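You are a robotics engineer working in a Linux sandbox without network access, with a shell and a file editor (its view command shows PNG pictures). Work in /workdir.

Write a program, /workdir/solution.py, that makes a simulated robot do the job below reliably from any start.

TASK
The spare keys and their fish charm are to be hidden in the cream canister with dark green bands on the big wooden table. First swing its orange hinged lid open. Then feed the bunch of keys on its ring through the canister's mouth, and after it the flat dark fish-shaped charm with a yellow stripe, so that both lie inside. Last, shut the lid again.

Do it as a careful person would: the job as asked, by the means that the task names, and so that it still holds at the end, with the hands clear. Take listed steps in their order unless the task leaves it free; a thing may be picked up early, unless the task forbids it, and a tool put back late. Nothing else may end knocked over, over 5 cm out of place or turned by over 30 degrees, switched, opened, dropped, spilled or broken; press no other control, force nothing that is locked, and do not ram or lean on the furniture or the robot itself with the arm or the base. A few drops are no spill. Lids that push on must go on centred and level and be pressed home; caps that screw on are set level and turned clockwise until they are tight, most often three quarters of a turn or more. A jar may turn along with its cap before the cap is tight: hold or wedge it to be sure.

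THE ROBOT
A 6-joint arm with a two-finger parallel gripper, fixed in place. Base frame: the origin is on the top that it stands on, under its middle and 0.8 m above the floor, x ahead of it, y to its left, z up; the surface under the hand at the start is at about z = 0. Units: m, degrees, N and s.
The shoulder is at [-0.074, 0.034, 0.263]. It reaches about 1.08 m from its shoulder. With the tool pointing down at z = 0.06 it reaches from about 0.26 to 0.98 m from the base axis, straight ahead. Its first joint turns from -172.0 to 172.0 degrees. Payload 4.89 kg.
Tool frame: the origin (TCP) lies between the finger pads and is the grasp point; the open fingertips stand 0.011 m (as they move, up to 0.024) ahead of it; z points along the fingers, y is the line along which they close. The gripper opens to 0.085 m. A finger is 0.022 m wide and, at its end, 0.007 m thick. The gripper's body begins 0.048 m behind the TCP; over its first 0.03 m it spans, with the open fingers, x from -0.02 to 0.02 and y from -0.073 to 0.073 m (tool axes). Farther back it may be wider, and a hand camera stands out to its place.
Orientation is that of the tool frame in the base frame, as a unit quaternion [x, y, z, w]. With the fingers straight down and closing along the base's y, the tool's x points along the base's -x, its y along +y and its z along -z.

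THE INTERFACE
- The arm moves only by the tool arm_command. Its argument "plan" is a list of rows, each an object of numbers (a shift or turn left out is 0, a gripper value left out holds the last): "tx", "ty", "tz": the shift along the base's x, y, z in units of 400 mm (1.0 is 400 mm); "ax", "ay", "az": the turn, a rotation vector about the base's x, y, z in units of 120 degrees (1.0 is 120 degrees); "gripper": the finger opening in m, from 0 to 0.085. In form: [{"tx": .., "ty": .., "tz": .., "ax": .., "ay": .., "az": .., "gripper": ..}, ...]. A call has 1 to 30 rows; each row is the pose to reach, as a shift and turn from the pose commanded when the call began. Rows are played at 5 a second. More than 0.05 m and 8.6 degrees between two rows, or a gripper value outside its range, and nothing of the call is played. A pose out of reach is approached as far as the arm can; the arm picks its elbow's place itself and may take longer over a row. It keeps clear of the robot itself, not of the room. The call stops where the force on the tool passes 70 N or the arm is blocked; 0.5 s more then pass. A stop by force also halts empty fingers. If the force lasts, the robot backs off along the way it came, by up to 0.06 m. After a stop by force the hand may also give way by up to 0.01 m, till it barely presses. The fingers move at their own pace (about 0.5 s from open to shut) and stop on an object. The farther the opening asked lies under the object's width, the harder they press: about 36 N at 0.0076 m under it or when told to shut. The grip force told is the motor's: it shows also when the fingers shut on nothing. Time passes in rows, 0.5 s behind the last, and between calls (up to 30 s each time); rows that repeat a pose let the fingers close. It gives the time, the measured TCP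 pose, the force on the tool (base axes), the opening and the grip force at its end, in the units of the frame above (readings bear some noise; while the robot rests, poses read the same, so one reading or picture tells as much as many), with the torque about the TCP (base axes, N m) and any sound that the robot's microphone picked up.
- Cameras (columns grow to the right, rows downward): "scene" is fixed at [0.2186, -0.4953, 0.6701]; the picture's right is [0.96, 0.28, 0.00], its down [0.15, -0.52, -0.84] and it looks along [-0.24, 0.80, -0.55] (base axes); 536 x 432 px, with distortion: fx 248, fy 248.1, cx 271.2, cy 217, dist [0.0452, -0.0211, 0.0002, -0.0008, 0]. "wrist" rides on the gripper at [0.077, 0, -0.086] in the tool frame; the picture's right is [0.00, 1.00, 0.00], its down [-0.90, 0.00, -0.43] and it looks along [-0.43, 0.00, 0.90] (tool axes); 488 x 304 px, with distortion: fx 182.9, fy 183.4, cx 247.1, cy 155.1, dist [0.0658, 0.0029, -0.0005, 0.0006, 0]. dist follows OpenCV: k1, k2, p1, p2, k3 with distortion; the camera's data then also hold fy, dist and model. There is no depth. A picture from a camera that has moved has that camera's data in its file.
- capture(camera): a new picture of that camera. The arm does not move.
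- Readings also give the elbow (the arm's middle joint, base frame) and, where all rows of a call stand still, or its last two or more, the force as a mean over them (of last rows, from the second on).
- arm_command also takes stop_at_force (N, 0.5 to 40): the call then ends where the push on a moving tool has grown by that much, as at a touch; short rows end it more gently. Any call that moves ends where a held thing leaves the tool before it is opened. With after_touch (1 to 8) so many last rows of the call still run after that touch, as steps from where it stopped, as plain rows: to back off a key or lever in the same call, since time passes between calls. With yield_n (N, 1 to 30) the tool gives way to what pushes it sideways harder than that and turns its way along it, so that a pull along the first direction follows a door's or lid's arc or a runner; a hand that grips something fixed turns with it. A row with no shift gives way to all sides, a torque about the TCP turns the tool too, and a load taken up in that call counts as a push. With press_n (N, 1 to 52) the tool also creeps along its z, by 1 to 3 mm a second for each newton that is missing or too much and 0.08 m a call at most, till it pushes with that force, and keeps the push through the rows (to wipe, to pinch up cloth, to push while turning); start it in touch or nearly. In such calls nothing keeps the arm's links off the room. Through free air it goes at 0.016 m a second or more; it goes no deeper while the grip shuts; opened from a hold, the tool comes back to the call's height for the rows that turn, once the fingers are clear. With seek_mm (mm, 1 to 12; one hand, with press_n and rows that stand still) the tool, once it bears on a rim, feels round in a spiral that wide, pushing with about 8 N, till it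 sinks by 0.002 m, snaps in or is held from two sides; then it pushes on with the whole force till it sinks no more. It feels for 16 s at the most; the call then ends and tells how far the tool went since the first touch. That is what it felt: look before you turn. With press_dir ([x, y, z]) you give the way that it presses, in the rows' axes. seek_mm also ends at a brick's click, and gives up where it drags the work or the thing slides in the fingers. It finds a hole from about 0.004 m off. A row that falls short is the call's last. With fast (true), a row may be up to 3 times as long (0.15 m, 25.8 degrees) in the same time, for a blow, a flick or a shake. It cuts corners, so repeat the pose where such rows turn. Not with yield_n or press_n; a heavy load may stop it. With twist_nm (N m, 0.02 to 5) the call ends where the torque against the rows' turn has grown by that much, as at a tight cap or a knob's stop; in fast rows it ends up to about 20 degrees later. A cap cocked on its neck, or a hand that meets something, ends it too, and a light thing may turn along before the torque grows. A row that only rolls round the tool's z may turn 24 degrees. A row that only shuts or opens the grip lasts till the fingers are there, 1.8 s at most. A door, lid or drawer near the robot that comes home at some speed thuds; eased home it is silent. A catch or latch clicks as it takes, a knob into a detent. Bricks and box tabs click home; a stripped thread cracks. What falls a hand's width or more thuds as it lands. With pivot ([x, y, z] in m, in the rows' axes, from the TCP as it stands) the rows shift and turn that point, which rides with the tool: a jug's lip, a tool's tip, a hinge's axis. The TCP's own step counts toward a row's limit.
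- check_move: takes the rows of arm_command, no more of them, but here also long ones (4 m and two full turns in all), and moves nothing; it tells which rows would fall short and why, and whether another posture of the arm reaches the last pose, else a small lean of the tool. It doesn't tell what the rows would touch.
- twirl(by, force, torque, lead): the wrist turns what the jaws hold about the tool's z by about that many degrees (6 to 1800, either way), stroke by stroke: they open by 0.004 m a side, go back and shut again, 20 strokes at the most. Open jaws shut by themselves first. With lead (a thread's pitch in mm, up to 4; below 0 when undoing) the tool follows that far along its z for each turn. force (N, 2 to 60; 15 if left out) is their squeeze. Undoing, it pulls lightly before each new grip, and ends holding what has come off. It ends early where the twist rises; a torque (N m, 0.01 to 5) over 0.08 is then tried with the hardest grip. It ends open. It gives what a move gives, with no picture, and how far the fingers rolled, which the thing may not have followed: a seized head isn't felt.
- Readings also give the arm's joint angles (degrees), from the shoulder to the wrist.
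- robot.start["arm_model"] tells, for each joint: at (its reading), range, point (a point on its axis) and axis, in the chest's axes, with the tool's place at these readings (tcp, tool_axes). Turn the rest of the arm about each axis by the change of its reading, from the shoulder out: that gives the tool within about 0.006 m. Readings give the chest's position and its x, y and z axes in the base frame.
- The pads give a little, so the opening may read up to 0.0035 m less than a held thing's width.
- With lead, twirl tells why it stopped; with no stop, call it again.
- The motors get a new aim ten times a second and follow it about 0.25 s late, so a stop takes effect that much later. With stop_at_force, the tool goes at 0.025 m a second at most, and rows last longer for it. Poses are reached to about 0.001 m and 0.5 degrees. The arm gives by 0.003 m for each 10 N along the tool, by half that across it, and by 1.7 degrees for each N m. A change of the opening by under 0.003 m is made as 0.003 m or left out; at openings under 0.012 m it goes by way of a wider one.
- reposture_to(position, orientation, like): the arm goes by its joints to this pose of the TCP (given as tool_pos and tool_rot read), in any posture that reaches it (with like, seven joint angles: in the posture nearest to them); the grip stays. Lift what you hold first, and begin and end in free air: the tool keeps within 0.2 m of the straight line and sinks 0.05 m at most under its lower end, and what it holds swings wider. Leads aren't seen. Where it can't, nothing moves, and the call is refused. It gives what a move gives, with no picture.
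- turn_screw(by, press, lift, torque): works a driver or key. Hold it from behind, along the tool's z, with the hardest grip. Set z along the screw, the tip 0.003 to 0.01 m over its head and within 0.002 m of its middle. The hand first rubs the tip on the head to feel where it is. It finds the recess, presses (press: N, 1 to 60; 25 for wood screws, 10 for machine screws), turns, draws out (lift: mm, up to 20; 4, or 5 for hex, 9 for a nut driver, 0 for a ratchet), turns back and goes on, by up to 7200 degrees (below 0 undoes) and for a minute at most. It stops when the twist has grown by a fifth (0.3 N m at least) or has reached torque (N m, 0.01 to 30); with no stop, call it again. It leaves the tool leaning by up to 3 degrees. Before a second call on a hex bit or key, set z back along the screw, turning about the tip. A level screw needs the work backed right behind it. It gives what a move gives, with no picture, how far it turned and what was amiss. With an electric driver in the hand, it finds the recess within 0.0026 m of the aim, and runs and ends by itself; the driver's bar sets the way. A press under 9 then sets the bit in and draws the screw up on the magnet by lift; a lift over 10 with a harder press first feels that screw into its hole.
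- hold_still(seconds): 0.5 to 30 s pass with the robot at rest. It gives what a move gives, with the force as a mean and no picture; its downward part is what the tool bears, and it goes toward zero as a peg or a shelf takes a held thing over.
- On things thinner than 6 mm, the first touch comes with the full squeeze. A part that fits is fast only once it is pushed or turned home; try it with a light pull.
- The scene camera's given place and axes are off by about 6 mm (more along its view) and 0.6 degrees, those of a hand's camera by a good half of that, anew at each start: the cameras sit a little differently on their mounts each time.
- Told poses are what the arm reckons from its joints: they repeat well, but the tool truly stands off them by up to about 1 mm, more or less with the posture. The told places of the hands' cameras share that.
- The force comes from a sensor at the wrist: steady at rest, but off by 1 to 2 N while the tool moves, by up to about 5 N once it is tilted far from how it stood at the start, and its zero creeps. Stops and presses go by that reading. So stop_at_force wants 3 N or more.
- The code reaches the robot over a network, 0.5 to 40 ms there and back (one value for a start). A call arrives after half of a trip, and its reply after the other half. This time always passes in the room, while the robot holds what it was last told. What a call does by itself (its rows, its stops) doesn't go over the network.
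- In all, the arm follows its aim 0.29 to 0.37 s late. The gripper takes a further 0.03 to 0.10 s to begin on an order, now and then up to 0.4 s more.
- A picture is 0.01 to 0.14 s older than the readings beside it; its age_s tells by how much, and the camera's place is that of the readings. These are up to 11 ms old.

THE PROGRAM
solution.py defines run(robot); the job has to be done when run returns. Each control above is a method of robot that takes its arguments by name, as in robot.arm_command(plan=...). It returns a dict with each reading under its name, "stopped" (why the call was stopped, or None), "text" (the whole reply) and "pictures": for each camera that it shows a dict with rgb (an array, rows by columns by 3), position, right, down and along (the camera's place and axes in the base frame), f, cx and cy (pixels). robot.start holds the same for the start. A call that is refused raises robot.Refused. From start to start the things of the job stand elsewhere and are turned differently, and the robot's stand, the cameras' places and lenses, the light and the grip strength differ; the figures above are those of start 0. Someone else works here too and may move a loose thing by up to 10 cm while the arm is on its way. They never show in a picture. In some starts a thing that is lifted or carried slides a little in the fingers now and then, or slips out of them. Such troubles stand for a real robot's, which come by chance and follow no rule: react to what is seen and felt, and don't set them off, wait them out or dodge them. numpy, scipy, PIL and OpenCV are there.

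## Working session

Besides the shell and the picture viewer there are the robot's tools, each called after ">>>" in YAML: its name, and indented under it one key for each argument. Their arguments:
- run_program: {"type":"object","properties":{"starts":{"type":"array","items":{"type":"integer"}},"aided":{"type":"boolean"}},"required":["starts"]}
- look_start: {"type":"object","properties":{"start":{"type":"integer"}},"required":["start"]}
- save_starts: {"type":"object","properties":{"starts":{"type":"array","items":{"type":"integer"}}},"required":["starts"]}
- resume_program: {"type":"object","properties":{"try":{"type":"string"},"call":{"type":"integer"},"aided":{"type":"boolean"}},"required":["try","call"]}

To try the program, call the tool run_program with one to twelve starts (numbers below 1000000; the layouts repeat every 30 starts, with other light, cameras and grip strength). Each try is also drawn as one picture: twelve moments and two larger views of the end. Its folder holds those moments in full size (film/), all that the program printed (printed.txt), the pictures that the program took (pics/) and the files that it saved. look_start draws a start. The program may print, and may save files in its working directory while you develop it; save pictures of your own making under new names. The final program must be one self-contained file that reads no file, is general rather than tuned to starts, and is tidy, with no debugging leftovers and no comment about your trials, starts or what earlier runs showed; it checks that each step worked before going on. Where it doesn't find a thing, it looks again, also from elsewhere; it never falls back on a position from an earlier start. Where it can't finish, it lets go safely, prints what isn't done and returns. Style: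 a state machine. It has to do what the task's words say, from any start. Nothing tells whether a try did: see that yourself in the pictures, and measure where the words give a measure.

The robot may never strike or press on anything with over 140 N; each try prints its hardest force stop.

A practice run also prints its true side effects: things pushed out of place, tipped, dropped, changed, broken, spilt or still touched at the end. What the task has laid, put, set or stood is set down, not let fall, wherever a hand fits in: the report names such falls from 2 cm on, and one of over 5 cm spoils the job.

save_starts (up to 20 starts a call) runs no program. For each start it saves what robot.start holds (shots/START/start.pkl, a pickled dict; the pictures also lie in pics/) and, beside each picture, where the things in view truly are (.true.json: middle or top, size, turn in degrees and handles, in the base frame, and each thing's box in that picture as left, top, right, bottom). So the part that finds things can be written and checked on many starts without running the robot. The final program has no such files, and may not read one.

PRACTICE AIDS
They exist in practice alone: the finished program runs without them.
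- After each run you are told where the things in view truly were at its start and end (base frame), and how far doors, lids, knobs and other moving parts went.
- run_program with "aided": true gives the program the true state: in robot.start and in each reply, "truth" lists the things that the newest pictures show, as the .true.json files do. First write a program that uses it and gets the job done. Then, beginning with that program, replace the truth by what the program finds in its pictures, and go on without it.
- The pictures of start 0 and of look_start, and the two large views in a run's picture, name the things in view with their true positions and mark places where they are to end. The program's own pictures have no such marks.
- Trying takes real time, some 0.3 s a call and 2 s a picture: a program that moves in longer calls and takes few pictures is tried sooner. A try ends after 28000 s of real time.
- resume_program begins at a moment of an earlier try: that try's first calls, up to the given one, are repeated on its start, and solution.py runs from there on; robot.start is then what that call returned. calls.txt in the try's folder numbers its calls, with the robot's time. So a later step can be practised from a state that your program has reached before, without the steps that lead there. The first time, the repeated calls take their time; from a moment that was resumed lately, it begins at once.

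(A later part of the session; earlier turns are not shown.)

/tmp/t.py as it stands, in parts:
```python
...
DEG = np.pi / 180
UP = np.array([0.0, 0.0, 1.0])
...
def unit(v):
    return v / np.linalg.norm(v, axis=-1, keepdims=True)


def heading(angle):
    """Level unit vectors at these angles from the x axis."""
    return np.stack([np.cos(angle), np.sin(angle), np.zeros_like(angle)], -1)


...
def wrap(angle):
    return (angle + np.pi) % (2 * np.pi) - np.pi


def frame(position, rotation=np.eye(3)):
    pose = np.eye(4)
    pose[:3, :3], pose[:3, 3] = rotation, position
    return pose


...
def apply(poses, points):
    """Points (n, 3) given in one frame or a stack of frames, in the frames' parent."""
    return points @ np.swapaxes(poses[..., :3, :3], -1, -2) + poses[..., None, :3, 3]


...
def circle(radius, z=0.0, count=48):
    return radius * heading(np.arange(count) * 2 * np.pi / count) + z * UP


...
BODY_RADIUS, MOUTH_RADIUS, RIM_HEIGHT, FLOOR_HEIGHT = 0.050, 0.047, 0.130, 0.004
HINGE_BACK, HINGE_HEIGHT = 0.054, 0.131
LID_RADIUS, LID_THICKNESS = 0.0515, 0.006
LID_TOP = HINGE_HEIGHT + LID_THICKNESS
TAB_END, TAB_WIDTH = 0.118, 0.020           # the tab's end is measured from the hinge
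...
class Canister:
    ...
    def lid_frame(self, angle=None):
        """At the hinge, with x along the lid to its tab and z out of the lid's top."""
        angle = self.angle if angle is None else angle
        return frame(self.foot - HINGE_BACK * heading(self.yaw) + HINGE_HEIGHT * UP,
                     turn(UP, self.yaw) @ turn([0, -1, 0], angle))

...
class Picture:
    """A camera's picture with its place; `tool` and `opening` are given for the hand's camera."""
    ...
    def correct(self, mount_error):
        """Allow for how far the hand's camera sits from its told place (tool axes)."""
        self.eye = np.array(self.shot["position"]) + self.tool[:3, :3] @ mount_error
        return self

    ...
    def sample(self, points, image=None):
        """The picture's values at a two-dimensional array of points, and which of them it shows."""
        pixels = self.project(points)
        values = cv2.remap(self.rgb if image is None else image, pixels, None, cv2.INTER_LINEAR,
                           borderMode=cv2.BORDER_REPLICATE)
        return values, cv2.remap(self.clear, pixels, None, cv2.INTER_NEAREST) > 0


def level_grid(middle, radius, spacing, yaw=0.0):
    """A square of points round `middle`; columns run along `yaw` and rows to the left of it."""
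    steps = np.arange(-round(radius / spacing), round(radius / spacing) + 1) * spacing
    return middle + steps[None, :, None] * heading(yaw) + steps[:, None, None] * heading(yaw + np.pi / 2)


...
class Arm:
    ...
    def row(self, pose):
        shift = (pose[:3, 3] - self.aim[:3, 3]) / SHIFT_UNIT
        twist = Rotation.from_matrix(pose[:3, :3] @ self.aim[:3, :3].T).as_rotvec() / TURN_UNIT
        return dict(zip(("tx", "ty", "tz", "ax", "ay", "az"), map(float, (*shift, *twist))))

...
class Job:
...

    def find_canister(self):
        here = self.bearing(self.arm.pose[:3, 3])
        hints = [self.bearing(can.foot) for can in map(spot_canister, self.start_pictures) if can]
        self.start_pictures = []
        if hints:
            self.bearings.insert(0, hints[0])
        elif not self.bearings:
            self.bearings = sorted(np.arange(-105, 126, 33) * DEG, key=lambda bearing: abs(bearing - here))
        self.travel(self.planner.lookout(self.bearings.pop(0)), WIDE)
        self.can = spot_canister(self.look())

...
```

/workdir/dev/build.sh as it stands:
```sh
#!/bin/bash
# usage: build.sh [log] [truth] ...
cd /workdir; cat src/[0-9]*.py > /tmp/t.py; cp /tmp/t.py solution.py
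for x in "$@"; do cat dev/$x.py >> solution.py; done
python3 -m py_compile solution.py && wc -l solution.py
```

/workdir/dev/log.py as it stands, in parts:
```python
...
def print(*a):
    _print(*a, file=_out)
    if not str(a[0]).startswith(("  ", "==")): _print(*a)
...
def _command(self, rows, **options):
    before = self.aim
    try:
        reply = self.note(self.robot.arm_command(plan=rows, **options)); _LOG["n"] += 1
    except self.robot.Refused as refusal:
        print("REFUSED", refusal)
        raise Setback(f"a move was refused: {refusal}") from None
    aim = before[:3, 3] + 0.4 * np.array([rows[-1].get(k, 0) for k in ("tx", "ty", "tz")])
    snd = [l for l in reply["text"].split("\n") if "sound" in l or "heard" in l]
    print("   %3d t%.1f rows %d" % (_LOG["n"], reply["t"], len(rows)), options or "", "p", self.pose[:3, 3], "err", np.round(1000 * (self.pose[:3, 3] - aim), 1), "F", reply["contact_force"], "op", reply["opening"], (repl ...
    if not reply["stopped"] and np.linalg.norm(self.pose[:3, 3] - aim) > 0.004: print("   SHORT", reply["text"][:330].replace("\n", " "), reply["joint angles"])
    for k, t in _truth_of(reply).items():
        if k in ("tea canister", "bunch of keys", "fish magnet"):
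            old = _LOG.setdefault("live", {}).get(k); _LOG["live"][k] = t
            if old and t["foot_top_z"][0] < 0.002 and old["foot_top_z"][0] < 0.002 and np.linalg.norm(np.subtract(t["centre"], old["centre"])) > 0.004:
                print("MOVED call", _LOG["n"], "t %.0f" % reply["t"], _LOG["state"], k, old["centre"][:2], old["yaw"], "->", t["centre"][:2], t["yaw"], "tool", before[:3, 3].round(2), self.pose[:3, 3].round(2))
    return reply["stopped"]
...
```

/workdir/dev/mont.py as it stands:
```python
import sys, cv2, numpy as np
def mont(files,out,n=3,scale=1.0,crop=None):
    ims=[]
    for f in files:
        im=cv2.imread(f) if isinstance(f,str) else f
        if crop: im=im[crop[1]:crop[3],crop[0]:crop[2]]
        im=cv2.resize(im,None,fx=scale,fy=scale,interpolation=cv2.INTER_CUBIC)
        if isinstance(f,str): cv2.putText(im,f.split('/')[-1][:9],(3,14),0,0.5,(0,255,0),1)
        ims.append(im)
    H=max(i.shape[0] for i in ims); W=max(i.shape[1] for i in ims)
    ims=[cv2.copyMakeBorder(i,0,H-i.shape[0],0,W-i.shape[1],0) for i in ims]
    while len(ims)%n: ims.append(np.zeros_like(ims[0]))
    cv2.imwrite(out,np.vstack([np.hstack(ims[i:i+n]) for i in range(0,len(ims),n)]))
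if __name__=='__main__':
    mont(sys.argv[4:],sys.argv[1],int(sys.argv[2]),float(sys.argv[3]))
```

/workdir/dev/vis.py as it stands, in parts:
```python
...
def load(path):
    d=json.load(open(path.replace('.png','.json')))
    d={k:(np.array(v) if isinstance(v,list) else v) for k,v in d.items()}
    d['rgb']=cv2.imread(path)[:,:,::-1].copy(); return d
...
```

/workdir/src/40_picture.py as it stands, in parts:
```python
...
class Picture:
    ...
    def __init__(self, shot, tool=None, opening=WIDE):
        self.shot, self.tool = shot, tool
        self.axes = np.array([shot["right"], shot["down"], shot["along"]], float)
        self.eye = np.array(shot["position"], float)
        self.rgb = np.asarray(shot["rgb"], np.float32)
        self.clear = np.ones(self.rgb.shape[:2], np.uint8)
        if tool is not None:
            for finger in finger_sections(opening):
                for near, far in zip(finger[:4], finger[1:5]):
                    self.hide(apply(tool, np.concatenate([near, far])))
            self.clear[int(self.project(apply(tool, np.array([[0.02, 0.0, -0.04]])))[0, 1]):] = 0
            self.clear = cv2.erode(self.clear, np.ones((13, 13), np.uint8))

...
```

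>>> run_program:
  starts: [3,4,6,7,8,9,10,11,12,13,14,16]
  aided: true

```text
start 3: the program ran to its end; ended at 180 s after 85 calls; force stops 0; side effects: none; picture: runs/018_start3/film.png
truly, at the start (base frame, m): tea canister lid middle [0.579, 0.565, 0.134], turned to -0.0 degrees (shut 0.0, open 110.0); bunch of keys middle [0.262, 0.416, 0.003], turned 23.0 degrees; tea canister middle [0.579, 0.566, 0.065], turned -14.0 degrees; fish magnet middle [0.667, 0.667, 0.003], turned -135.0 degrees
truly, at the end (base frame, m): tea canister lid middle [0.579, 0.567, 0.134], turned to -0.0 degrees (shut 0.0, open 110.0); tea canister middle [0.58, 0.568, 0.065], turned -14.0 degrees; shelled walnut middle [0.421, 0.732, 0.006], turned -135.0 degrees; shelled walnut middle [0.396, 0.707, 0.006], turned -135.0 degrees; shelled walnut middle [0.396, 0.758, 0.006], turned -135.0 degrees; shelled walnut middle [0.37, 0.732, 0.006], turned -135.0 degrees; steel catch bowl middle [0.502, 0.87, 0.023], turned 149.0 degrees; cork middle [0.354, 0.467, 0.015], turned -135.0 degrees; walnut middle [0.313, 0.596, 0.016], turned 168.0 degrees; shelled walnut middle [0.37, 0.783, 0.006], turned -135.0 degrees; shelled walnut middle [0.345, 0.758, 0.006], turned -135.0 degrees; ripe tomato middle [0.639, 0.922, 0.023], turned -151.0 degrees; walnut middle [0.282, 0.628, 0.016], turned 35.0 degrees; walnut middle [0.282, 0.565, 0.016], turned -142.0 degrees; walnut middle [0.251, 0.598, 0.015], turned 58.0 degrees; brass pestle middle [0.272, 0.81, 0.075], turned -135.0 degrees
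truly, parts that move: tea canister lid turns from 0 (shut) to 110 (open) degrees: -0 at the start, -0 to 105.3 on the way, -0 at the end

start 4: the program ran to its end; ended at 206 s after 91 calls; force stops 0; side effects: none; picture: runs/018_start4/film.png
truly, at the start (base frame, m): tea canister lid middle [0.126, 0.771, 0.134], turned to -0.0 degrees (shut 0.0, open 110.0); bunch of keys middle [0.091, 0.565, 0.003], turned -34.0 degrees; tea canister middle [0.125, 0.772, 0.065], turned 56.0 degrees; fish magnet middle [0.05, 0.893, 0.003], turned -90.0 degrees; pomegranate middle [-0.179, 0.38, 0.034], turned -21.0 degrees; cork middle [-0.03, 0.53, 0.015], turned -90.0 degrees; walnut middle [-0.15, 0.55, 0.016], turned -97.0 degrees; walnut middle [-0.195, 0.551, 0.015], turned 103.0 degrees; walnut middle [-0.15, 0.593, 0.016], turned -147.0 degrees; walnut middle [-0.195, 0.594, 0.016], turned 80.0 degrees; pomegranate middle [-0.269, 0.381, 0.034], turned 126.0 degrees; pomegranate middle [-0.179, 0.293, 0.035], turned 50.0 degrees; pomegranate middle [-0.267, 0.293, 0.034], turned 47.0 degrees
truly, at the end (base frame, m): tea canister lid middle [0.126, 0.772, 0.134], turned to -0.0 degrees (shut 0.0, open 110.0); tea canister middle [0.125, 0.772, 0.065], turned 56.0 degrees; shelled walnut middle [-0.17, 0.73, 0.006], turned -90.0 degrees; cork middle [-0.03, 0.53, 0.015], turned -90.0 degrees; shelled walnut middle [-0.206, 0.73, 0.006], turned -90.0 degrees; walnut middle [-0.15, 0.593, 0.016], turned -147.0 degrees; steel catch bowl middle [-0.21, 0.92, 0.023], turned -166.0 degrees; walnut middle [-0.15, 0.55, 0.016], turned -97.0 degrees; shelled walnut middle [-0.242, 0.73, 0.006], turned -90.0 degrees; walnut middle [-0.195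, 0.594, 0.016], turned 80.0 degrees; ripe tomato middle [-0.15, 1.053, 0.023], turned -106.0 degrees; walnut middle [-0.195, 0.551, 0.015], turned 103.0 degrees
truly, parts that move: tea canister lid turns from 0 (shut) to 110 (open) degrees: -0 at the start, -0 to 105.6 on the way, -0 at the end

start 6: the program ran to its end; ended at 172 s after 82 calls; force stops 0; side effects: none; picture: runs/018_start6/film.png
truly, at the start (base frame, m): tea canister lid middle [0.447, 0.479, 0.134], turned to -0.0 degrees (shut 0.0, open 110.0); bunch of keys middle [0.599, 0.384, 0.003], turned -46.0 degrees; tea canister middle [0.447, 0.48, 0.065], turned 40.0 degrees; fish magnet middle [0.632, 0.561, 0.003], turned -135.0 degrees; walnut cracker lever middle [-0.161, 0.755, 0.213], turned to 98.0 degrees (shut 0.0, open 100.0); pomegranate middle [0.044, 0.424, 0.034], turned 81.0 degrees; brass mortar middle [0.12, 0.672, 0.031], turned -135.0 degrees; pomegranate press lever middle [-0.395, 0.423, 0.403], turned to 98.0 degrees (shut 0.0, open 100.0); pomegranate middle [-0.017, 0.361, 0.034], turned 2.0 degrees; brass pestle middle [0.237, 0.704, 0.075], turned -135.0 degrees
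truly, at the end (base frame, m): tea canister lid middle [0.448, 0.48, 0.134], turned to -0.0 degrees (shut 0.0, open 110.0); tea canister middle [0.447, 0.481, 0.065], turned 40.0 degrees; shelled walnut middle [0.36, 0.601, 0.006], turned -135.0 degrees; shelled walnut middle [0.386, 0.626, 0.006], turned -135.0 degrees; walnut middle [0.277, 0.49, 0.016], turned 168.0 degrees; shelled walnut middle [0.36, 0.652, 0.006], turned -135.0 degrees; walnut middle [0.246, 0.522, 0.016], turned 35.0 degrees; walnut middle [0.247, 0.459, 0.016], turned -142.0 degrees; cork middle [0.318, 0.361, 0.015], turned -135.0 degrees; shelled walnut middle [0.335, 0.677, 0.006], turned -135.0 degrees; walnut middle [0.216, 0.492, 0.015], turned 58.0 degrees; brass pestle middle [0.237, 0.704, 0.075], turned -135.0 degrees; steel catch bowl middle [0.467, 0.764, 0.023], turned 149.0 degrees; brass mortar middle [0.12, 0.672, 0.031], turned -135.0 degrees; pomegranate middle [0.106, 0.36, 0.034], turned -66.0 degrees; ripe tomato middle [0.603, 0.816, 0.023], turned -151.0 degrees
truly, parts that move: tea canister lid turns from 0 (shut) to 110 (open) degrees: -0 at the start, -0 to 105.7 on the way, -0 at the end; walnut cracker lever turns from 0 (shut) to 100 (open) degrees: 98 at the start, 98 to 98 on the way, 98 at the end; pomegranate press lever turns from 0 (shut) to 100 (open) degrees: 98 at the start, 98 to 98 on the way, 98 at the end
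The keys slipped out of the fingers.
PICK: a move was stopped: stopped in row 6: the held thing left the tool; the commanded pose is now the measured one

start 7: the program ran to its end; ended at 158 s after 71 calls; force stops 0; side effects: none; picture: runs/018_start7/film.png
truly, at the start (base frame, m): tea canister lid middle [0.06, 0.549, 0.134], turned to -0.0 degrees (shut 0.0, open 110.0); bunch of keys middle [0.097, 0.754, 0.003], turned -107.0 degrees; fish magnet middle [0.0, 0.893, 0.003], turned -90.0 degrees
truly, at the end (base frame, m): tea canister lid middle [0.06, 0.549, 0.134], turned to -0.0 degrees (shut 0.0, open 110.0); cork middle [-0.08, 0.53, 0.015], turned -90.0 degrees; walnut middle [-0.245, 0.551, 0.015], turned 103.0 degrees; walnut middle [-0.245, 0.594, 0.016], turned 80.0 degrees; pomegranate middle [-0.229, 0.38, 0.034], turned -21.0 degrees; shelled walnut middle [-0.22, 0.73, 0.006], turned -90.0 degrees; shelled walnut middle [-0.22, 0.766, 0.006], turned -90.0 degrees; shelled walnut middle [-0.256, 0.73, 0.006], turned -90.0 degrees; pomegranate middle [-0.229, 0.293, 0.035], turned 50.0 degrees; shelled walnut middle [-0.256, 0.766, 0.006], turned -90.0 degrees; shelled walnut middle [-0.292, 0.73, 0.006], turned -90.0 degrees; shelled walnut middle [-0.292, 0.766, 0.006], turned -90.0 degrees
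truly, parts that move: tea canister lid turns from 0 (shut) to 110 (open) degrees: -0 at the start, -0 to 106.5 on the way, -0 at the end

start 8: the program ran to its end; ended at 161 s after 71 calls; force stops 0; side effects: none; picture: runs/018_start8/film.png
truly, at the start (base frame, m): tea canister lid middle [0.513, 0.59, 0.134], turned to -0.0 degrees (shut 0.0, open 110.0); bunch of keys middle [0.356, 0.357, 0.003], turned -160.0 degrees; tea canister middle [0.513, 0.591, 0.065], turned -39.0 degrees; fish magnet middle [0.738, 0.667, 0.003], turned -135.0 degrees; pomegranate middle [0.089, 0.467, 0.034], turned 2.0 degrees; pomegranate middle [0.15, 0.53, 0.034], turned 81.0 degrees; pomegranate middle [0.151, 0.405, 0.035], turned 5.0 degrees; pomegranate middle [0.213, 0.466, 0.034], turned -66.0 degrees; dried lime middle [0.05, 0.36, 0.015], turned -73.0 degrees; dried lime middle [0.081, 0.329, 0.015], turned 68.0 degrees; walnut cracker lever middle [-0.055, 0.861, 0.213], turned to 98.0 degrees (shut 0.0, open 100.0); dried lime middle [0.113, 0.297, 0.015], turned 76.0 degrees
truly, at the end (base frame, m): tea canister lid middle [0.513, 0.59, 0.134], turned to -0.0 degrees (shut 0.0, open 110.0); tea canister middle [0.513, 0.591, 0.065], turned -39.0 degrees; shelled walnut middle [0.466, 0.707, 0.006], turned -135.0 degrees; shelled walnut middle [0.492, 0.732, 0.006], turned -135.0 degrees; walnut middle [0.383, 0.596, 0.016], turned 168.0 degrees; shelled walnut middle [0.441, 0.732, 0.006], turned -135.0 degrees; shelled walnut middle [0.466, 0.758, 0.006], turned -135.0 degrees; walnut middle [0.353, 0.628, 0.016], turned 35.0 degrees; cork middle [0.424, 0.467, 0.015], turned -135.0 degrees; shelled walnut middle [0.416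, 0.758, 0.006], turned -135.0 degrees; walnut middle [0.353, 0.565, 0.016], turned -142.0 degrees; shelled walnut middle [0.441, 0.783, 0.006], turned -135.0 degrees; walnut middle [0.322, 0.598, 0.015], turned 58.0 degrees; brass pestle middle [0.343, 0.81, 0.075], turned -135.0 degrees; steel catch bowl middle [0.573, 0.87, 0.023], turned 149.0 degrees; ripe tomato middle [0.709, 0.922, 0.023], turned -151.0 degrees
truly, parts that move: tea canister lid turns from 0 (shut) to 110 (open) degrees: -0 at the start, -0 to 105.9 on the way, -0 at the end; walnut cracker lever turns from 0 (shut) to 100 (open) degrees: 98 at the start, 98 to 98 on the way, 98 at the end

start 9: the program ran to its end; ended at 150 s after 68 calls; force stops 0; side effects: none; picture: runs/018_start9/film.png
truly, at the start (base frame, m): tea canister lid middle [0.512, -0.411, 0.134], turned to -0.0 degrees (shut 0.0, open 110.0); bunch of keys middle [0.316, -0.501, 0.003], turned -125.0 degrees; tea canister middle [0.513, -0.411, 0.065], turned -107.0 degrees; fish magnet middle [0.526, -0.596, 0.003], turned 135.0 degrees; brass pestle middle [0.668, -0.202, 0.075], turned 135.0 degrees; brass mortar middle [0.636, -0.085, 0.031], turned 135.0 degrees; walnut middle [0.487, -0.211, 0.016], turned -55.0 degrees; walnut middle [0.456, -0.181, 0.015], turned -32.0 degrees; walnut middle [0.455, -0.242, 0.016], turned 78.0 degrees; walnut middle [0.424, -0.212, 0.016], turned 128.0 degrees; walnut cracker lever middle [0.72, 0.196, 0.213], turned to 98.0 degrees (shut 0.0, open 100.0); shelled walnut middle [0.616, -0.274, 0.006], turned 135.0 degrees; pomegranate middle [0.389, -0.009, 0.034], turned -9.0 degrees; shelled walnut middle [0.591, -0.3, 0.006], turned 135.0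 degrees; shelled walnut middle [0.642, -0.3, 0.006], turned 135.0 degrees; shelled walnut middle [0.565, -0.325, 0.006], turned 135.0 degrees
truly, at the end (base frame, m): tea canister lid middle [0.511, -0.41, 0.134], turned to -0.0 degrees (shut 0.0, open 110.0); tea canister middle [0.512, -0.41, 0.065], turned -107.0 degrees; shelled walnut middle [0.591, -0.35, 0.006], turned 135.0 degrees; shelled walnut middle [0.565, -0.325, 0.006], turned 135.0 degrees; shelled walnut middle [0.616, -0.325, 0.006], turned 135.0 degrees; shelled walnut middle [0.591, -0.3, 0.006], turned 135.0 degrees; shelled walnut middle [0.642, -0.3, 0.006], turned 135.0 degrees; shelled walnut middle [0.616, -0.274, 0.006], turned 135.0 degrees; steel catch bowl middle [0.728, -0.431, 0.023], turned 59.0 degrees; walnut middle [0.455, -0.242, 0.016], turned 78.0 degrees; brass pestle middle [0.668, -0.202, 0.075], turned 135.0 degrees; walnut middle [0.487, -0.211, 0.016], turned -55.0 degrees; walnut middle [0.424, -0.212, 0.016], turned 128.0 degrees; walnut middle [0.456, -0.181, 0.015], turned -32.0 degrees; ripe tomato middle [0.78, -0.568, 0.023], turned 119.0 degrees; ripe tomato middle [0.829, -0.52, 0.024], turned 94.0 degrees
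truly, parts that move: tea canister lid turns from 0 (shut) to 110 (open) degrees: -0 at the start, -0 to 107 on the way, -0 at the end; walnut cracker lever turns from 0 (shut) to 100 (open) degrees: 98 at the start, 98 to 98 on the way, 98 at the end

start 10: the program ran to its end; ended at 189 s after 81 calls; force stops 0; side effects: none; picture: runs/018_start10/film.png
truly, at the start (base frame, m): tea canister lid middle [0.547, 0.617, 0.134], turned to -0.0 degrees (shut 0.0, open 110.0); bunch of keys middle [0.515, 0.351, 0.003], turned -174.0 degrees; tea canister middle [0.548, 0.616, 0.065], turned -126.0 degrees; fish magnet middle [0.596, 0.526, 0.003], turned -135.0 degrees; walnut cracker lever middle [-0.196, 0.72, 0.213], turned to 98.0 degrees (shut 0.0, open 100.0); brass pestle middle [0.202, 0.668, 0.075], turned -135.0 degrees; brass mortar middle [0.085, 0.636, 0.031], turned -135.0 degrees
truly, at the end (base frame, m): tea canister lid middle [0.623, 0.657, 0.134], turned to -0.0 degrees (shut 0.0, open 110.0); tea canister middle [0.624, 0.656, 0.065], turned -124.0 degrees; ripe tomato middle [0.568, 0.78, 0.023], turned -151.0 degrees; ripe tomato middle [0.615, 0.827, 0.024], turned -125.0 degrees; ripe tomato middle [0.52, 0.829, 0.024], turned -176.0 degrees; steel catch bowl middle [0.431, 0.728, 0.023], turned 149.0 degrees; ripe tomato middle [0.568, 0.875, 0.024], turned -51.0 degrees; plum middle [0.722, 0.906, 0.018], turned 56.0 degrees; plum middle [0.687, 0.939, 0.018], turned -133.0 degrees; turquoise pulp bowl middle [0.424, 0.948, 0.027], turned 6.0 degrees
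truly, parts that move: tea canister lid turns from 0 (shut) to 110 (open) degrees: -0 at the start, -0 to 106.3 on the way, -0 at the end; walnut cracker lever turns from 0 (shut) to 100 (open) degrees: 98 at the start, 98 to 98 on the way, 98 at the end
MOVED call 17 t 44 push_lid_open tea canister [0.549, 0.616] -126.0 -> [0.585, 0.635] -125.0 tool [0.53 0.63 0.25] [0.53 0.63 0.2 ]
MOVED call 18 t 48 push_lid_open tea canister [0.585, 0.635] -125.0 -> [0.624, 0.656] -124.0 tool [0.53 0.63 0.2 ] [0.56 0.61 0.23]

start 11: the program ran to its end; ended at 177 s after 83 calls; force stops 0; side effects: none; picture: runs/018_start11/film.png
truly, at the start (base frame, m): tea canister lid middle [0.423, 0.529, 0.134], turned to -0.0 degrees (shut 0.0, open 110.0); bunch of keys middle [0.568, 0.499, 0.003], turned -140.0 degrees; tea canister middle [0.423, 0.53, 0.065], turned 22.0 degrees; fish magnet middle [0.632, 0.561, 0.003], turned -135.0 degrees
truly, at the end (base frame, m): tea canister lid middle [0.423, 0.53, 0.134], turned to -0.0 degrees (shut 0.0, open 110.0); tea canister middle [0.423, 0.531, 0.065], turned 22.0 degrees; shelled walnut middle [0.36, 0.601, 0.006], turned -135.0 degrees; shelled walnut middle [0.386, 0.626, 0.006], turned -135.0 degrees; shelled walnut middle [0.335, 0.626, 0.006], turned -135.0 degrees; shelled walnut middle [0.309, 0.652, 0.006], turned -135.0 degrees; walnut middle [0.277, 0.49, 0.016], turned 168.0 degrees; walnut middle [0.246, 0.522, 0.016], turned 35.0 degrees; brass pestle middle [0.237, 0.704, 0.075], turned -135.0 degrees; walnut middle [0.247, 0.459, 0.016], turned -142.0 degrees; walnut middle [0.216, 0.492, 0.015], turned 58.0 degrees; steel catch bowl middle [0.467, 0.764, 0.023], turned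 149.0 degrees; cork middle [0.318, 0.361, 0.015], turned -135.0 degrees; brass mortar middle [0.12, 0.672, 0.031], turned -135.0 degrees; ripe tomato middle [0.603, 0.816, 0.023], turned -151.0 degrees; ripe tomato middle [0.555, 0.864, 0.024], turned -176.0 degrees
truly, parts that move: tea canister lid turns from 0 (shut) to 110 (open) degrees: -0 at the start, -0 to 105.3 on the way, -0 at the end
MOVED call 30 t 77 pick bunch of keys [0.568, 0.499] -140.0 -> [0.591, 0.447] -142.0 tool [0.57 0.46 0.08] [0.57 0.46 0.06]
MOVED call 31 t 79 pick bunch of keys [0.591, 0.447] -142.0 -> [0.601, 0.425] -149.0 tool [0.57 0.46 0.06] [0.57 0.46 0.04]
PICK: the fingers missed the keys

start 12: the program ran to its end; ended at 180 s after 74 calls; force stops 0; side effects: none; picture: runs/018_start12/film.png
truly, at the start (base frame, m): tea canister lid middle [0.46, 0.49, 0.134], turned to -0.0 degrees (shut 0.0, open 110.0); bunch of keys middle [0.602, 0.432, 0.003], turned 120.0 degrees; tea canister middle [0.461, 0.489, 0.065], turned -122.0 degrees; fish magnet middle [0.632, 0.561, 0.003], turned -135.0 degrees; brass pestle middle [0.237, 0.704, 0.075], turned -135.0 degrees; pomegranate middle [0.044, 0.424, 0.034], turned 81.0 degrees; walnut middle [0.216, 0.492, 0.015], turned 58.0 degrees; walnut middle [0.246, 0.522, 0.016], turned 35.0 degrees; brass mortar middle [0.12, 0.672, 0.031], turned -135.0 degrees; walnut middle [0.247, 0.459, 0.016], turned -142.0 degrees; pomegranate middle [0.106, 0.36, 0.034], turned -66.0 degrees; walnut middle [0.277, 0.49, 0.016], turned 168.0 degrees; walnut cracker lever middle [-0.161, 0.755, 0.213], turned to 98.0 degrees (shut 0.0, open 100.0); pomegranate middle [-0.017, 0.361, 0.034], turned 2.0 degrees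; shelled walnut middle [0.309, 0.652, 0.006], turned -135.0 degrees; pomegranate middle [0.045, 0.299, 0.035], turned 5.0 degrees
truly, at the end (base frame, m): tea canister lid middle [0.461, 0.489, 0.134], turned to -0.0 degrees (shut 0.0, open 110.0); tea canister middle [0.461, 0.489, 0.065], turned -122.0 degrees; shelled walnut middle [0.36, 0.601, 0.006], turned -135.0 degrees; shelled walnut middle [0.386, 0.626, 0.006], turned -135.0 degrees; cork middle [0.318, 0.361, 0.015], turned -135.0 degrees; walnut middle [0.277, 0.49, 0.016], turned 168.0 degrees; walnut middle [0.247, 0.459, 0.016], turned -142.0 degrees; walnut middle [0.246, 0.522, 0.016], turned 35.0 degrees; walnut middle [0.216, 0.492, 0.015], turned 58.0 degrees; steel catch bowl middle [0.467, 0.764, 0.023], turned 149.0 degrees; brass pestle middle [0.237, 0.704, 0.075], turned -135.0 degrees; ripe tomato middle [0.603, 0.816, 0.023], turned -151.0 degrees
truly, parts that move: tea canister lid turns from 0 (shut) to 110 (open) degrees: -0 at the start, -0 to 105.8 on the way, -0 at the end; walnut cracker lever turns from 0 (shut) to 100 (open) degrees: 98 at the start, 98 to 98 on the way, 98 at the end

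start 13: the program ran to its end; ended at 149 s after 70 calls; force stops 0; side effects: none; picture: runs/018_start13/film.png
truly, at the start (base frame, m): tea canister lid middle [0.436, 0.432, 0.134], turned to -0.0 degrees (shut 0.0, open 110.0); bunch of keys middle [0.39, 0.32, 0.003], turned 148.0 degrees; tea canister middle [0.436, 0.433, 0.065], turned 34.0 degrees; fish magnet middle [0.561, 0.561, 0.003], turned -135.0 degrees
truly, at the end (base frame, m): tea canister lid middle [0.437, 0.433, 0.134], turned to -0.0 degrees (shut 0.0, open 110.0); tea canister middle [0.436, 0.434, 0.065], turned 35.0 degrees; cork middle [0.247, 0.361, 0.015], turned -135.0 degrees; shelled walnut middle [0.315, 0.626, 0.006], turned -135.0 degrees; walnut middle [0.207, 0.49, 0.016], turned 168.0 degrees; walnut middle [0.176, 0.459, 0.016], turned -142.0 degrees; walnut middle [0.176, 0.522, 0.016], turned 35.0 degrees; walnut middle [0.145, 0.492, 0.015], turned 58.0 degrees; steel catch bowl middle [0.396, 0.764, 0.023], turned 149.0 degrees; brass pestle middle [0.166, 0.704, 0.075], turned -135.0 degrees; pomegranate middle [0.036, 0.36, 0.034], turned -66.0 degrees; ripe tomato middle [0.532, 0.816, 0.023], turned -151.0 degrees
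truly, parts that move: tea canister lid turns from 0 (shut) to 110 (open) degrees: -0 at the start, -0 to 106 on the way, -0 at the end

start 14: the program ran to its end; ended at 149 s after 71 calls; force stops 0; side effects: none; picture: runs/018_start14/film.png
truly, at the start (base frame, m): tea canister lid middle [0.494, 0.477, 0.134], turned to -0.0 degrees (shut 0.0, open 110.0); bunch of keys middle [0.326, 0.284, 0.003], turned 136.0 degrees; tea canister middle [0.494, 0.478, 0.065], turned 9.0 degrees; fish magnet middle [0.702, 0.632, 0.003], turned -135.0 degrees; pomegranate middle [0.177, 0.43, 0.034], turned -66.0 degrees; pomegranate middle [0.116, 0.369, 0.035], turned 5.0 degrees; pomegranate middle [0.115, 0.495, 0.034], turned 81.0 degrees; pomegranate middle [0.053, 0.431, 0.034], turned 2.0 degrees
truly, at the end (base frame, m): tea canister lid middle [0.494, 0.476, 0.134], turned to -0.0 degrees (shut 0.0, open 110.0); tea canister middle [0.494, 0.477, 0.065], turned 9.0 degrees; cork middle [0.389, 0.431, 0.015], turned -135.0 degrees; walnut middle [0.348, 0.561, 0.016], turned 168.0 degrees; walnut middle [0.318, 0.53, 0.016], turned -142.0 degrees; walnut middle [0.317, 0.593, 0.016], turned 35.0 degrees; walnut middle [0.287, 0.563, 0.015], turned 58.0 degrees; brass pestle middle [0.308, 0.774, 0.075], turned -135.0 degrees; pomegranate middle [0.177, 0.43, 0.034], turned -66.0 degrees; steel catch bowl middle [0.537, 0.834, 0.023], turned 149.0 degrees; pomegranate middle [0.115, 0.495, 0.034], turned 81.0 degrees; brass mortar middle [0.191, 0.742, 0.031], turned -135.0 degrees; pomegranate middle [0.116, 0.369, 0.035], turned 5.0 degrees
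truly, parts that move: tea canister lid turns from 0 (shut) to 110 (open) degrees: -0 at the start, -0 to 106.3 on the way, -0 at the end

start 16: the program ran to its end; ended at 162 s after 72 calls; force stops 0; side effects: none; picture: runs/018_start16/film.png
truly, at the start (base frame, m): tea canister lid middle [0.118, 0.878, 0.134], turned to -0.0 degrees (shut 0.0, open 110.0); bunch of keys middle [0.108, 0.682, 0.003], turned 74.0 degrees; tea canister middle [0.117, 0.879, 0.065], turned 63.0 degrees; fish magnet middle [0.05, 0.993, 0.003], turned -90.0 degrees; cork middle [-0.03, 0.63, 0.015], turned -90.0 degrees
truly, at the end (base frame, m): tea canister lid middle [0.12, 0.881, 0.134], turned to -0.0 degrees (shut 0.0, open 110.0); tea canister middle [0.119, 0.881, 0.065], turned 59.0 degrees; cork middle [-0.03, 0.63, 0.015], turned -90.0 degrees; walnut middle [-0.15, 0.693, 0.016], turned -147.0 degrees; steel catch bowl middle [-0.21, 1.02, 0.023], turned -166.0 degrees; walnut middle [-0.15, 0.65, 0.016], turned -97.0 degrees; walnut middle [-0.195, 0.694, 0.016], turned 80.0 degrees; walnut middle [-0.195, 0.651, 0.015], turned 103.0 degrees; brass pestle middle [-0.33, 0.815, 0.075], turned -90.0 degrees
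truly, parts that move: tea canister lid turns from 0 (shut) to 110 (open) degrees: -0 at the start, -0 to 106.4 on the way, -0 at the end
```

```bash
cd /workdir; cat > dev/data.py <<'E'
import sys,glob,pickle,os,numpy as np,cv2
sys.path[:0]=['/tmp','/workdir/dev']
import t
from t import *
from mont import mont
np.set_printoptions(precision=4,suppress=True,linewidth=200)
NAMES={'keys':'bunch of keys','fish':'fish magnet'}
def records(run):
    out=[]
    with open(f'/workdir/runs/{run}/log.pkl','rb') as f:
        while True:
            try: r=pickle.load(f)
            except EOFError: break
            r['run']=run; r['T']={}
            for x in r['truth'] or []: r['T'].setdefault(x['name'],x)
            out.append(r)
    return out
def runs(pattern='*'):
    return sorted(p.split('/')[-2] for p in glob.glob(f'/workdir/runs/{pattern}/log.pkl') if p.split('/')[-2][:3] not in ('012','014','015','017'))
def pic(r,err=None):
    p=Picture(r['shot'],r['tool'],r['opening'])
    return p if err is None else p.correct(err)
def true_can(r):
    T=r['known']
    if 'tea canister lid' not in T: return None
    l=T['tea canister lid']; ax=np.array(l['axis']); u=unit(np.array([-ax[1],ax[0]]))
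    if 'tea canister' in T and ('tea canister' in r['T'] or 'tea canister lid' not in r['T']):
        c=T['tea canister']['centre']; yaw=np.radians(T['tea canister']['yaw']-90)
    else: c=np.array(l['pivot'][:2])+0.054*u; yaw=np.arctan2(u[1],u[0])
    return Canister(float(c[0]),float(c[1]),float(yaw),float(np.radians(max(l['now'],0))))
def bgr(x): return np.clip(x,0,255).astype(np.uint8)[:,:,::-1].copy()
E
cat > /tmp/a.py <<'E'
import sys; sys.path[:0]=['/workdir/dev']
from data import *
ims=[]
for run in runs():
    R=records(run); row=[]
    for name in ('keys','fish'):
        c=[r for r in R if NAMES[name] in r['T'] and r['T'][NAMES[name]]['foot_top_z'][0]<0.002]
        far=[r for r in c if r['state']=='find_canister'][:1] or c[:1]
        near=[r for r in c if r['state']=='pick' and r['target']==name][:2]
        for r in (far+near+near)[:3]:
            th=r['T'][NAMES[name]]
            im,ok=pic(r).sample(level_grid(np.array([*th['centre'][:2],0.005]),0.048,0.001,np.radians(th['yaw']))[::-1])
            row.append(bgr(im))
    row+= [row[0]*0]*(6-len(row))
    im=np.hstack(row); cv2.putText(im,run[9:],(2,12),0,0.45,(0,255,0),1); ims.append(im)
mont(ims,'/tmp/m.png',3,1.0)
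E
python3 /tmp/a.py
```

```text
(no output)
```

View /tmp/m.png

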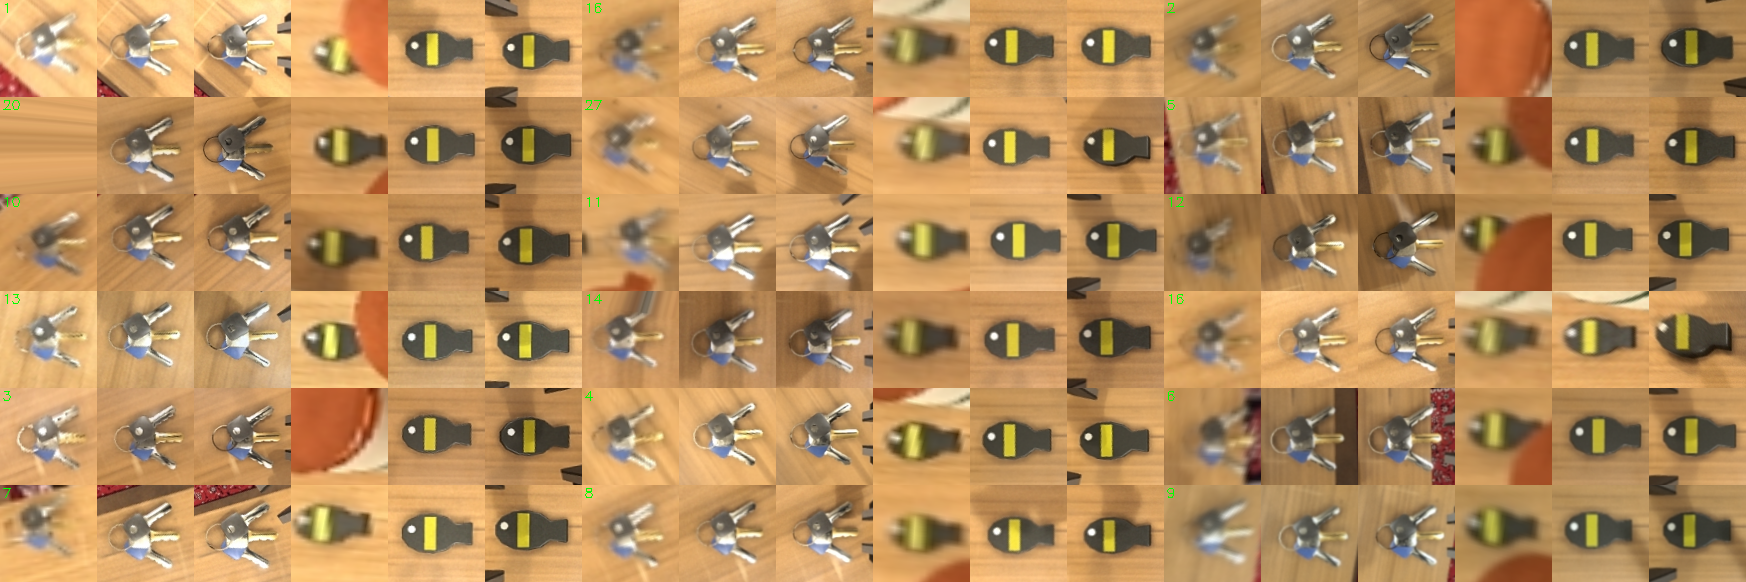

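```bash
cd /workdir; cat > src/45_cansight.py <<'E'
# ------------------------------------------------------------------------- seeing the canister

def lid_outline():
    """Points round the lid and its tab, and the outward directions there, in the lid's frame."""
    around = heading(np.linspace(15, 345, 44) * DEG)
    points, normals = [[HINGE_BACK, 0, 0] + LID_RADIUS * around], [around]
    for side in (-1, 1):
        points.append([(x, side * TAB_WIDTH / 2, 0) for x in TAB_END - np.linspace(0.002, 0.011, 5)])
        normals.append([(0, side, 0)] * 5)
    points.append([(TAB_END, y, 0) for y in np.linspace(-0.008, 0.008, 6)])
    normals.append([(1, 0, 0)] * 6)
    return np.concatenate(points), np.concatenate(normals)


LID_POINTS, LID_NORMALS = lid_outline()


def outline(can, eye):
    """The canister's outline as seen from `eye`: points, outward directions, and which are the lid's."""
    lid = can.lid_frame()
    eye_at_lid = (eye - lid[:3, 3]) @ lid[:3, :3]
    edge_shows = ((eye_at_lid - LID_POINTS) * LID_NORMALS).sum(-1) > 0
    lid_points = apply(lid, LID_POINTS + np.outer(edge_shows != (eye_at_lid[2] > 0), LID_THICKNESS * UP))
    lid_normals = LID_NORMALS @ lid[:3, :3].T

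    around = circle(1.0, count=40)
    offset = (eye - can.foot) * [1, 1, 0]
    wall_shows = around @ offset > BODY_RADIUS
    points = can.foot + BODY_RADIUS * around + np.outer(~wall_shows, RIM_HEIGHT * UP)
    normals, tangents = around, np.cross(UP, around)
    if np.linalg.norm(offset) > 1.3 * BODY_RADIUS:
        grazing = np.arccos(BODY_RADIUS / np.linalg.norm(offset))
        sides = heading(np.arctan2(offset[1], offset[0]) + np.repeat([-grazing, grazing], 12))
        points = np.concatenate([points, can.foot + BODY_RADIUS * sides + np.outer(np.tile(np.linspace(0.01, 0.12, 12), 2), UP)])
        normals, tangents = np.concatenate([normals, sides]), np.concatenate([tangents, np.tile(UP, (24, 1))])
    at_lid = (points - lid[:3, 3]) @ lid[:3, :3]
    part = at_lid[:, 2] / (at_lid[:, 2] - eye_at_lid[2])
    crossing = at_lid + part[:, None] * (eye_at_lid - at_lid)
    free = (part < -0.02) | (part > 1) | (np.hypot(crossing[:, 0] - HINGE_BACK, crossing[:, 1]) > LID_RADIUS + 0.002)

    points, normals = np.concatenate([lid_points, points[free]]), np.concatenate([lid_normals, normals[free]])
    across = unit(np.cross(np.concatenate([np.cross(lid[:3, 2], lid_normals), tangents[free]]), eye - points))
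    outward = across * np.sign((across * normals).sum(-1, keepdims=True))
    return points, outward, np.arange(len(points)) < len(lid_points)


def outline_match(picture, can, gap, shifts=np.zeros((1, 3))):
    """How well the lid's and the body's outlines show, for each shift of the canister.

    The lid is warmer in colour than what is `gap` outside its edge, and the body is cooler. Gives
    the sums of the evidence (shifts, 2) and the numbers of outline points in the picture.
    """
    points, outward, of_lid = outline(can, picture.eye)
    points = points + shifts[:, None]
    inner, inner_shown = picture.sample(points - gap * outward, picture.warmth)
    outer, outer_shown = picture.sample(points + gap * outward, picture.warmth)
    shown = inner_shown & outer_shown
    evidence = shown * np.tanh(np.where(of_lid, 1, -1) * (inner - outer) / 0.3)
    parts = np.column_stack([of_lid, ~of_lid]).astype(float)
    return evidence @ parts, shown @ parts


def climb(score, start, steps, rounds=4):
    """The nearest peak of `score`, by ever smaller steps along each axis."""
    best, top = np.array(start, float), score(start)
    for scale in 0.5 ** np.arange(rounds):
        for _ in range(6):
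            before = top
            for step in np.diag(steps)[np.flatnonzero(steps)] * scale:
                for trial in (best + step, best - step):
                    value = score(trial)
                    if value > top:
                        best, top = trial, value
                        break
            if top == before:
                break
    return best


def fit_quality(picture, can, gap=0.002):
    """(mean evidence along the outline, share of the outline that is in the picture)"""
    evidence, count = outline_match(picture, can, gap)
    return evidence.sum() / max(count.sum(), 1), count.sum() / 100


def search(picture, can, radius, gap):
    """(score, canister) for the best shift of `can` within `radius`."""
    shifts = level_grid(np.zeros(3), radius, gap).reshape(-1, 3)
    evidence, count = outline_match(picture, can, gap, shifts)
    scores = evidence.sum(-1) / (count.sum(-1) + 30)
    x, y, _ = can.foot + shifts[scores.argmax()]
    return scores.max(), replace(can, x=x, y=y)


def spot_canister(picture):
    """Look all over the arm's reach for an orange disc on top of a cream body."""
    spots = level_grid(np.zeros(3), 1.12, 0.008)
    ring = circle(LID_RADIUS, LID_TOP, 8)
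    score = np.zeros(spots.shape[:2])
    for point, outward in zip(ring, circle(0.009, count=8)):
        inner, shown = picture.sample(spots + point - outward, picture.warmth)
        score += shown * np.tanh((inner - picture.sample(spots + point + outward, picture.warmth)[0]) / 0.3)
    reach = np.linalg.norm(spots, axis=-1)
    peaks = (score == cv2.dilate(score, np.ones((7, 7)))) & (reach > 0.3) & (reach < 1.12)
    found = []
    for x, y, _ in spots[peaks][np.argsort(-score[peaks])[:40]]:
        can = search(picture, Canister(x, y), 0.018, 0.0045)[1]
        evidence, count = outline_match(picture, can, 0.0045)
        found.append(((evidence[0] / (count[0] + 8)).prod() * (evidence.min() > 0), can))
    return max(found, key=lambda item: item[0], default=(0, None))


def measure_shut_canister(pictures, guess):
    """(canister, the camera's mount error) that best fit pictures taken with the hand turned about."""
    first, second = [search(picture.correct(np.zeros(3)), guess, 0.11, 0.005)[1] for picture in pictures]
    if np.linalg.norm(first.foot - second.foot) > 0.03:
        return None

    def score(values, gap):
        can, mount_error = Canister(*values[:3]), values[3:]
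        return (sum(outline_match(picture.correct(mount_error), can, gap)[0].sum() for picture in pictures)
                - (mount_error ** 2).sum() / 0.008 ** 2)

    values = np.r_[(first.foot + second.foot)[:2] / 2, 0, 0, 0, 0]
    for gap in (0.006, 0.003):
        values = climb(lambda v: score(v, gap), values, np.array([1, 1, 0, 1, 1, 1]) * gap / 2, 2)
    values = max((np.r_[values[:2], yaw, values[3:]] for yaw in np.arange(0, 360, 2) * DEG), key=lambda v: score(v, 0.002))
    values = climb(lambda v: score(v, 0.0012), values, np.array([0.001, 0.001, DEG, 0.001, 0.001, 0.002]))
    can, mount_error = Canister(*values[:3]), values[3:]
    return can, mount_error


def fit_canister(picture, can, radius=0.11):
    """The canister as this picture shows it, given roughly how it stands."""
    seen = search(picture, can, radius, 0.007)[1]
    values = np.array([seen.x, seen.y, seen.yaw, seen.angle])
    for gap in (0.006, 0.003, 0.0013):
        values = climb(lambda v: outline_match(picture, Canister(*v), gap)[0].sum(), values,
                       np.array([0.6, 0.6, 8, 8]) * gap, 3)
    return Canister(*values)


E
python3 - <<'E'
p='/workdir/src/40_picture.py'; s=open(p).read()
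s=s.replace("""        self.clear = np.ones(""","""        self.warmth = cv2.GaussianBlur(np.log(self.rgb + 12) @ np.float32([1, -0.5, -0.5]), (0, 0), 0.6)
        self.clear = np.ones(""")
open(p,'w').write(s)
E
dev/build.sh; cat > /tmp/a.py <<'E'
import sys,time; sys.path[:0]=['/workdir/dev']
from data import *
cal={}
for run in runs():
    R=records(run)
    r=R[0]; tc=true_can(r); t0=time.time(); sc,c=spot_canister(pic(r)); t1=time.time()
    m=[r for r in R if r['state']=='measure_canister'][:2]; ps=[pic(r) for r in m]; tc=true_can(m[1])
    res=measure_shut_canister(ps,c); t2=time.time()
    out='%s spot %.2f err %.0f (%.1fs)'%(run,sc,1000*np.linalg.norm(c.foot-tc.foot),t1-t0)
    if res:
        can,e=res; cal[run]=e
        out+=' | d %s yaw %.1f e %s q %s (%.1fs)'%(np.round(1000*(can.foot-tc.foot)[:2],1),wrap(can.yaw-tc.yaw)/DEG,np.round(1000*e,1),np.round([fit_quality(p.correct(e),can) for p in ps],2).ravel(),t2-t1)
    print(out)
pickle.dump(cal,open('/workdir/dev/cal.pkl','wb'))
E
python3 /tmp/a.py
```

```text
1254 solution.py
016_start1 spot 0.29 err 5 (0.2s) | d [0.2 1.8] yaw 1.4 e [ 0.5 -1.4 -6. ] q [0.75 0.6  0.75 0.6 ] (0.3s)
016_start16 spot 0.18 err 7 (0.2s) | d [-1.2  0.4] yaw 5.1 e [ 1.8  1.7 -0.2] q [0.56 0.6  0.58 0.6 ] (0.3s)
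016_start2 spot 0.26 err 5 (0.2s) | d [-0.8  2.4] yaw -1.4 e [-0.5 -3.1 -0.5] q [0.66 0.6  0.45 0.6 ] (0.3s)
016_start20 spot 0.29 err 8 (0.2s) | d [0.5 1. ] yaw 0.0 e [-4.6  0.1  2. ] q [0.65 0.6  0.66 0.6 ] (0.3s)
016_start27 spot 0.15 err 8 (0.2s) | d [-2.1  0.4] yaw -157.6 e [ 0.4  0.5 -9.5] q [0.62 0.6  0.6  0.6 ] (0.4s)
016_start5 spot 0.29 err 2 (0.2s) | d [-0.5 -1.5] yaw 1.1 e [-1.  -1.9 -0.8] q [0.75 0.6  0.77 0.6 ] (0.4s)
018_start10 spot 0.26 err 6 (0.2s) | d [-1.6 -1.2] yaw -0.4 e [-0.5 -4.1  3.5] q [0.75 0.6  0.76 0.6 ] (0.5s)
018_start11 spot 0.25 err 6 (0.3s) | d [-2.9  0. ] yaw 1.2 e [-5.1  2.5  2. ] q [0.72 0.6  0.75 0.6 ] (0.4s)
018_start12 spot 0.30 err 7 (0.2s) | d [ 0.  -0.4] yaw -0.5 e [2.5 2.1 3.2] q [0.71 0.6  0.73 0.6 ] (0.3s)
018_start13 spot 0.31 err 4 (0.2s) | d [-5.4 -1.6] yaw 1.1 e [ 0.  -5.2  4.5] q [0.23 0.6  0.78 0.6 ] (0.3s)
018_start14 spot 0.25 err 3 (0.2s) | d [-1.5  1.3] yaw 1.2 e [-1.6  2.   4. ] q [0.78 0.6  0.76 0.6 ] (0.3s)
018_start16 spot 0.18 err 8 (0.2s) | d [1.  1.2] yaw 16.0 e [ 0.2  4.1 -1.5] q [0.5  0.6  0.37 0.6 ] (0.4s)
018_start3 spot 0.26 err 6 (0.2s) | d [0.5 1.3] yaw 0.5 e [2.3 1.  0. ] q [0.8  0.6  0.79 0.6 ] (0.4s)
018_start4 spot 0.28 err 4 (0.2s) | d [-3.2 -0.1] yaw 1.4 e [ 1.8 -2.5 -3.5] q [0.58 0.6  0.6  0.6 ] (0.3s)
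018_start6 spot 0.27 err 6 (0.2s) | d [ 0.9 -0. ] yaw -2.7 e [-3.3  1.   0.2] q [0.57 0.6  0.62 0.6 ] (0.3s)
018_start7 spot 0.27 err 4 (0.2s)
018_start8 spot 0.26 err 3 (0.2s) | d [-2.1  0.4] yaw 0.3 e [ 3.1 -0.9 -7.8] q [0.69 0.6  0.71 0.6 ] (0.3s)
018_start9 spot 0.21 err 5 (0.2s) | d [-1.4  1.4] yaw 1.5 e [ 4.   2.  -5.2] q [0.73 0.6  0.78 0.6 ] (0.3s)
```

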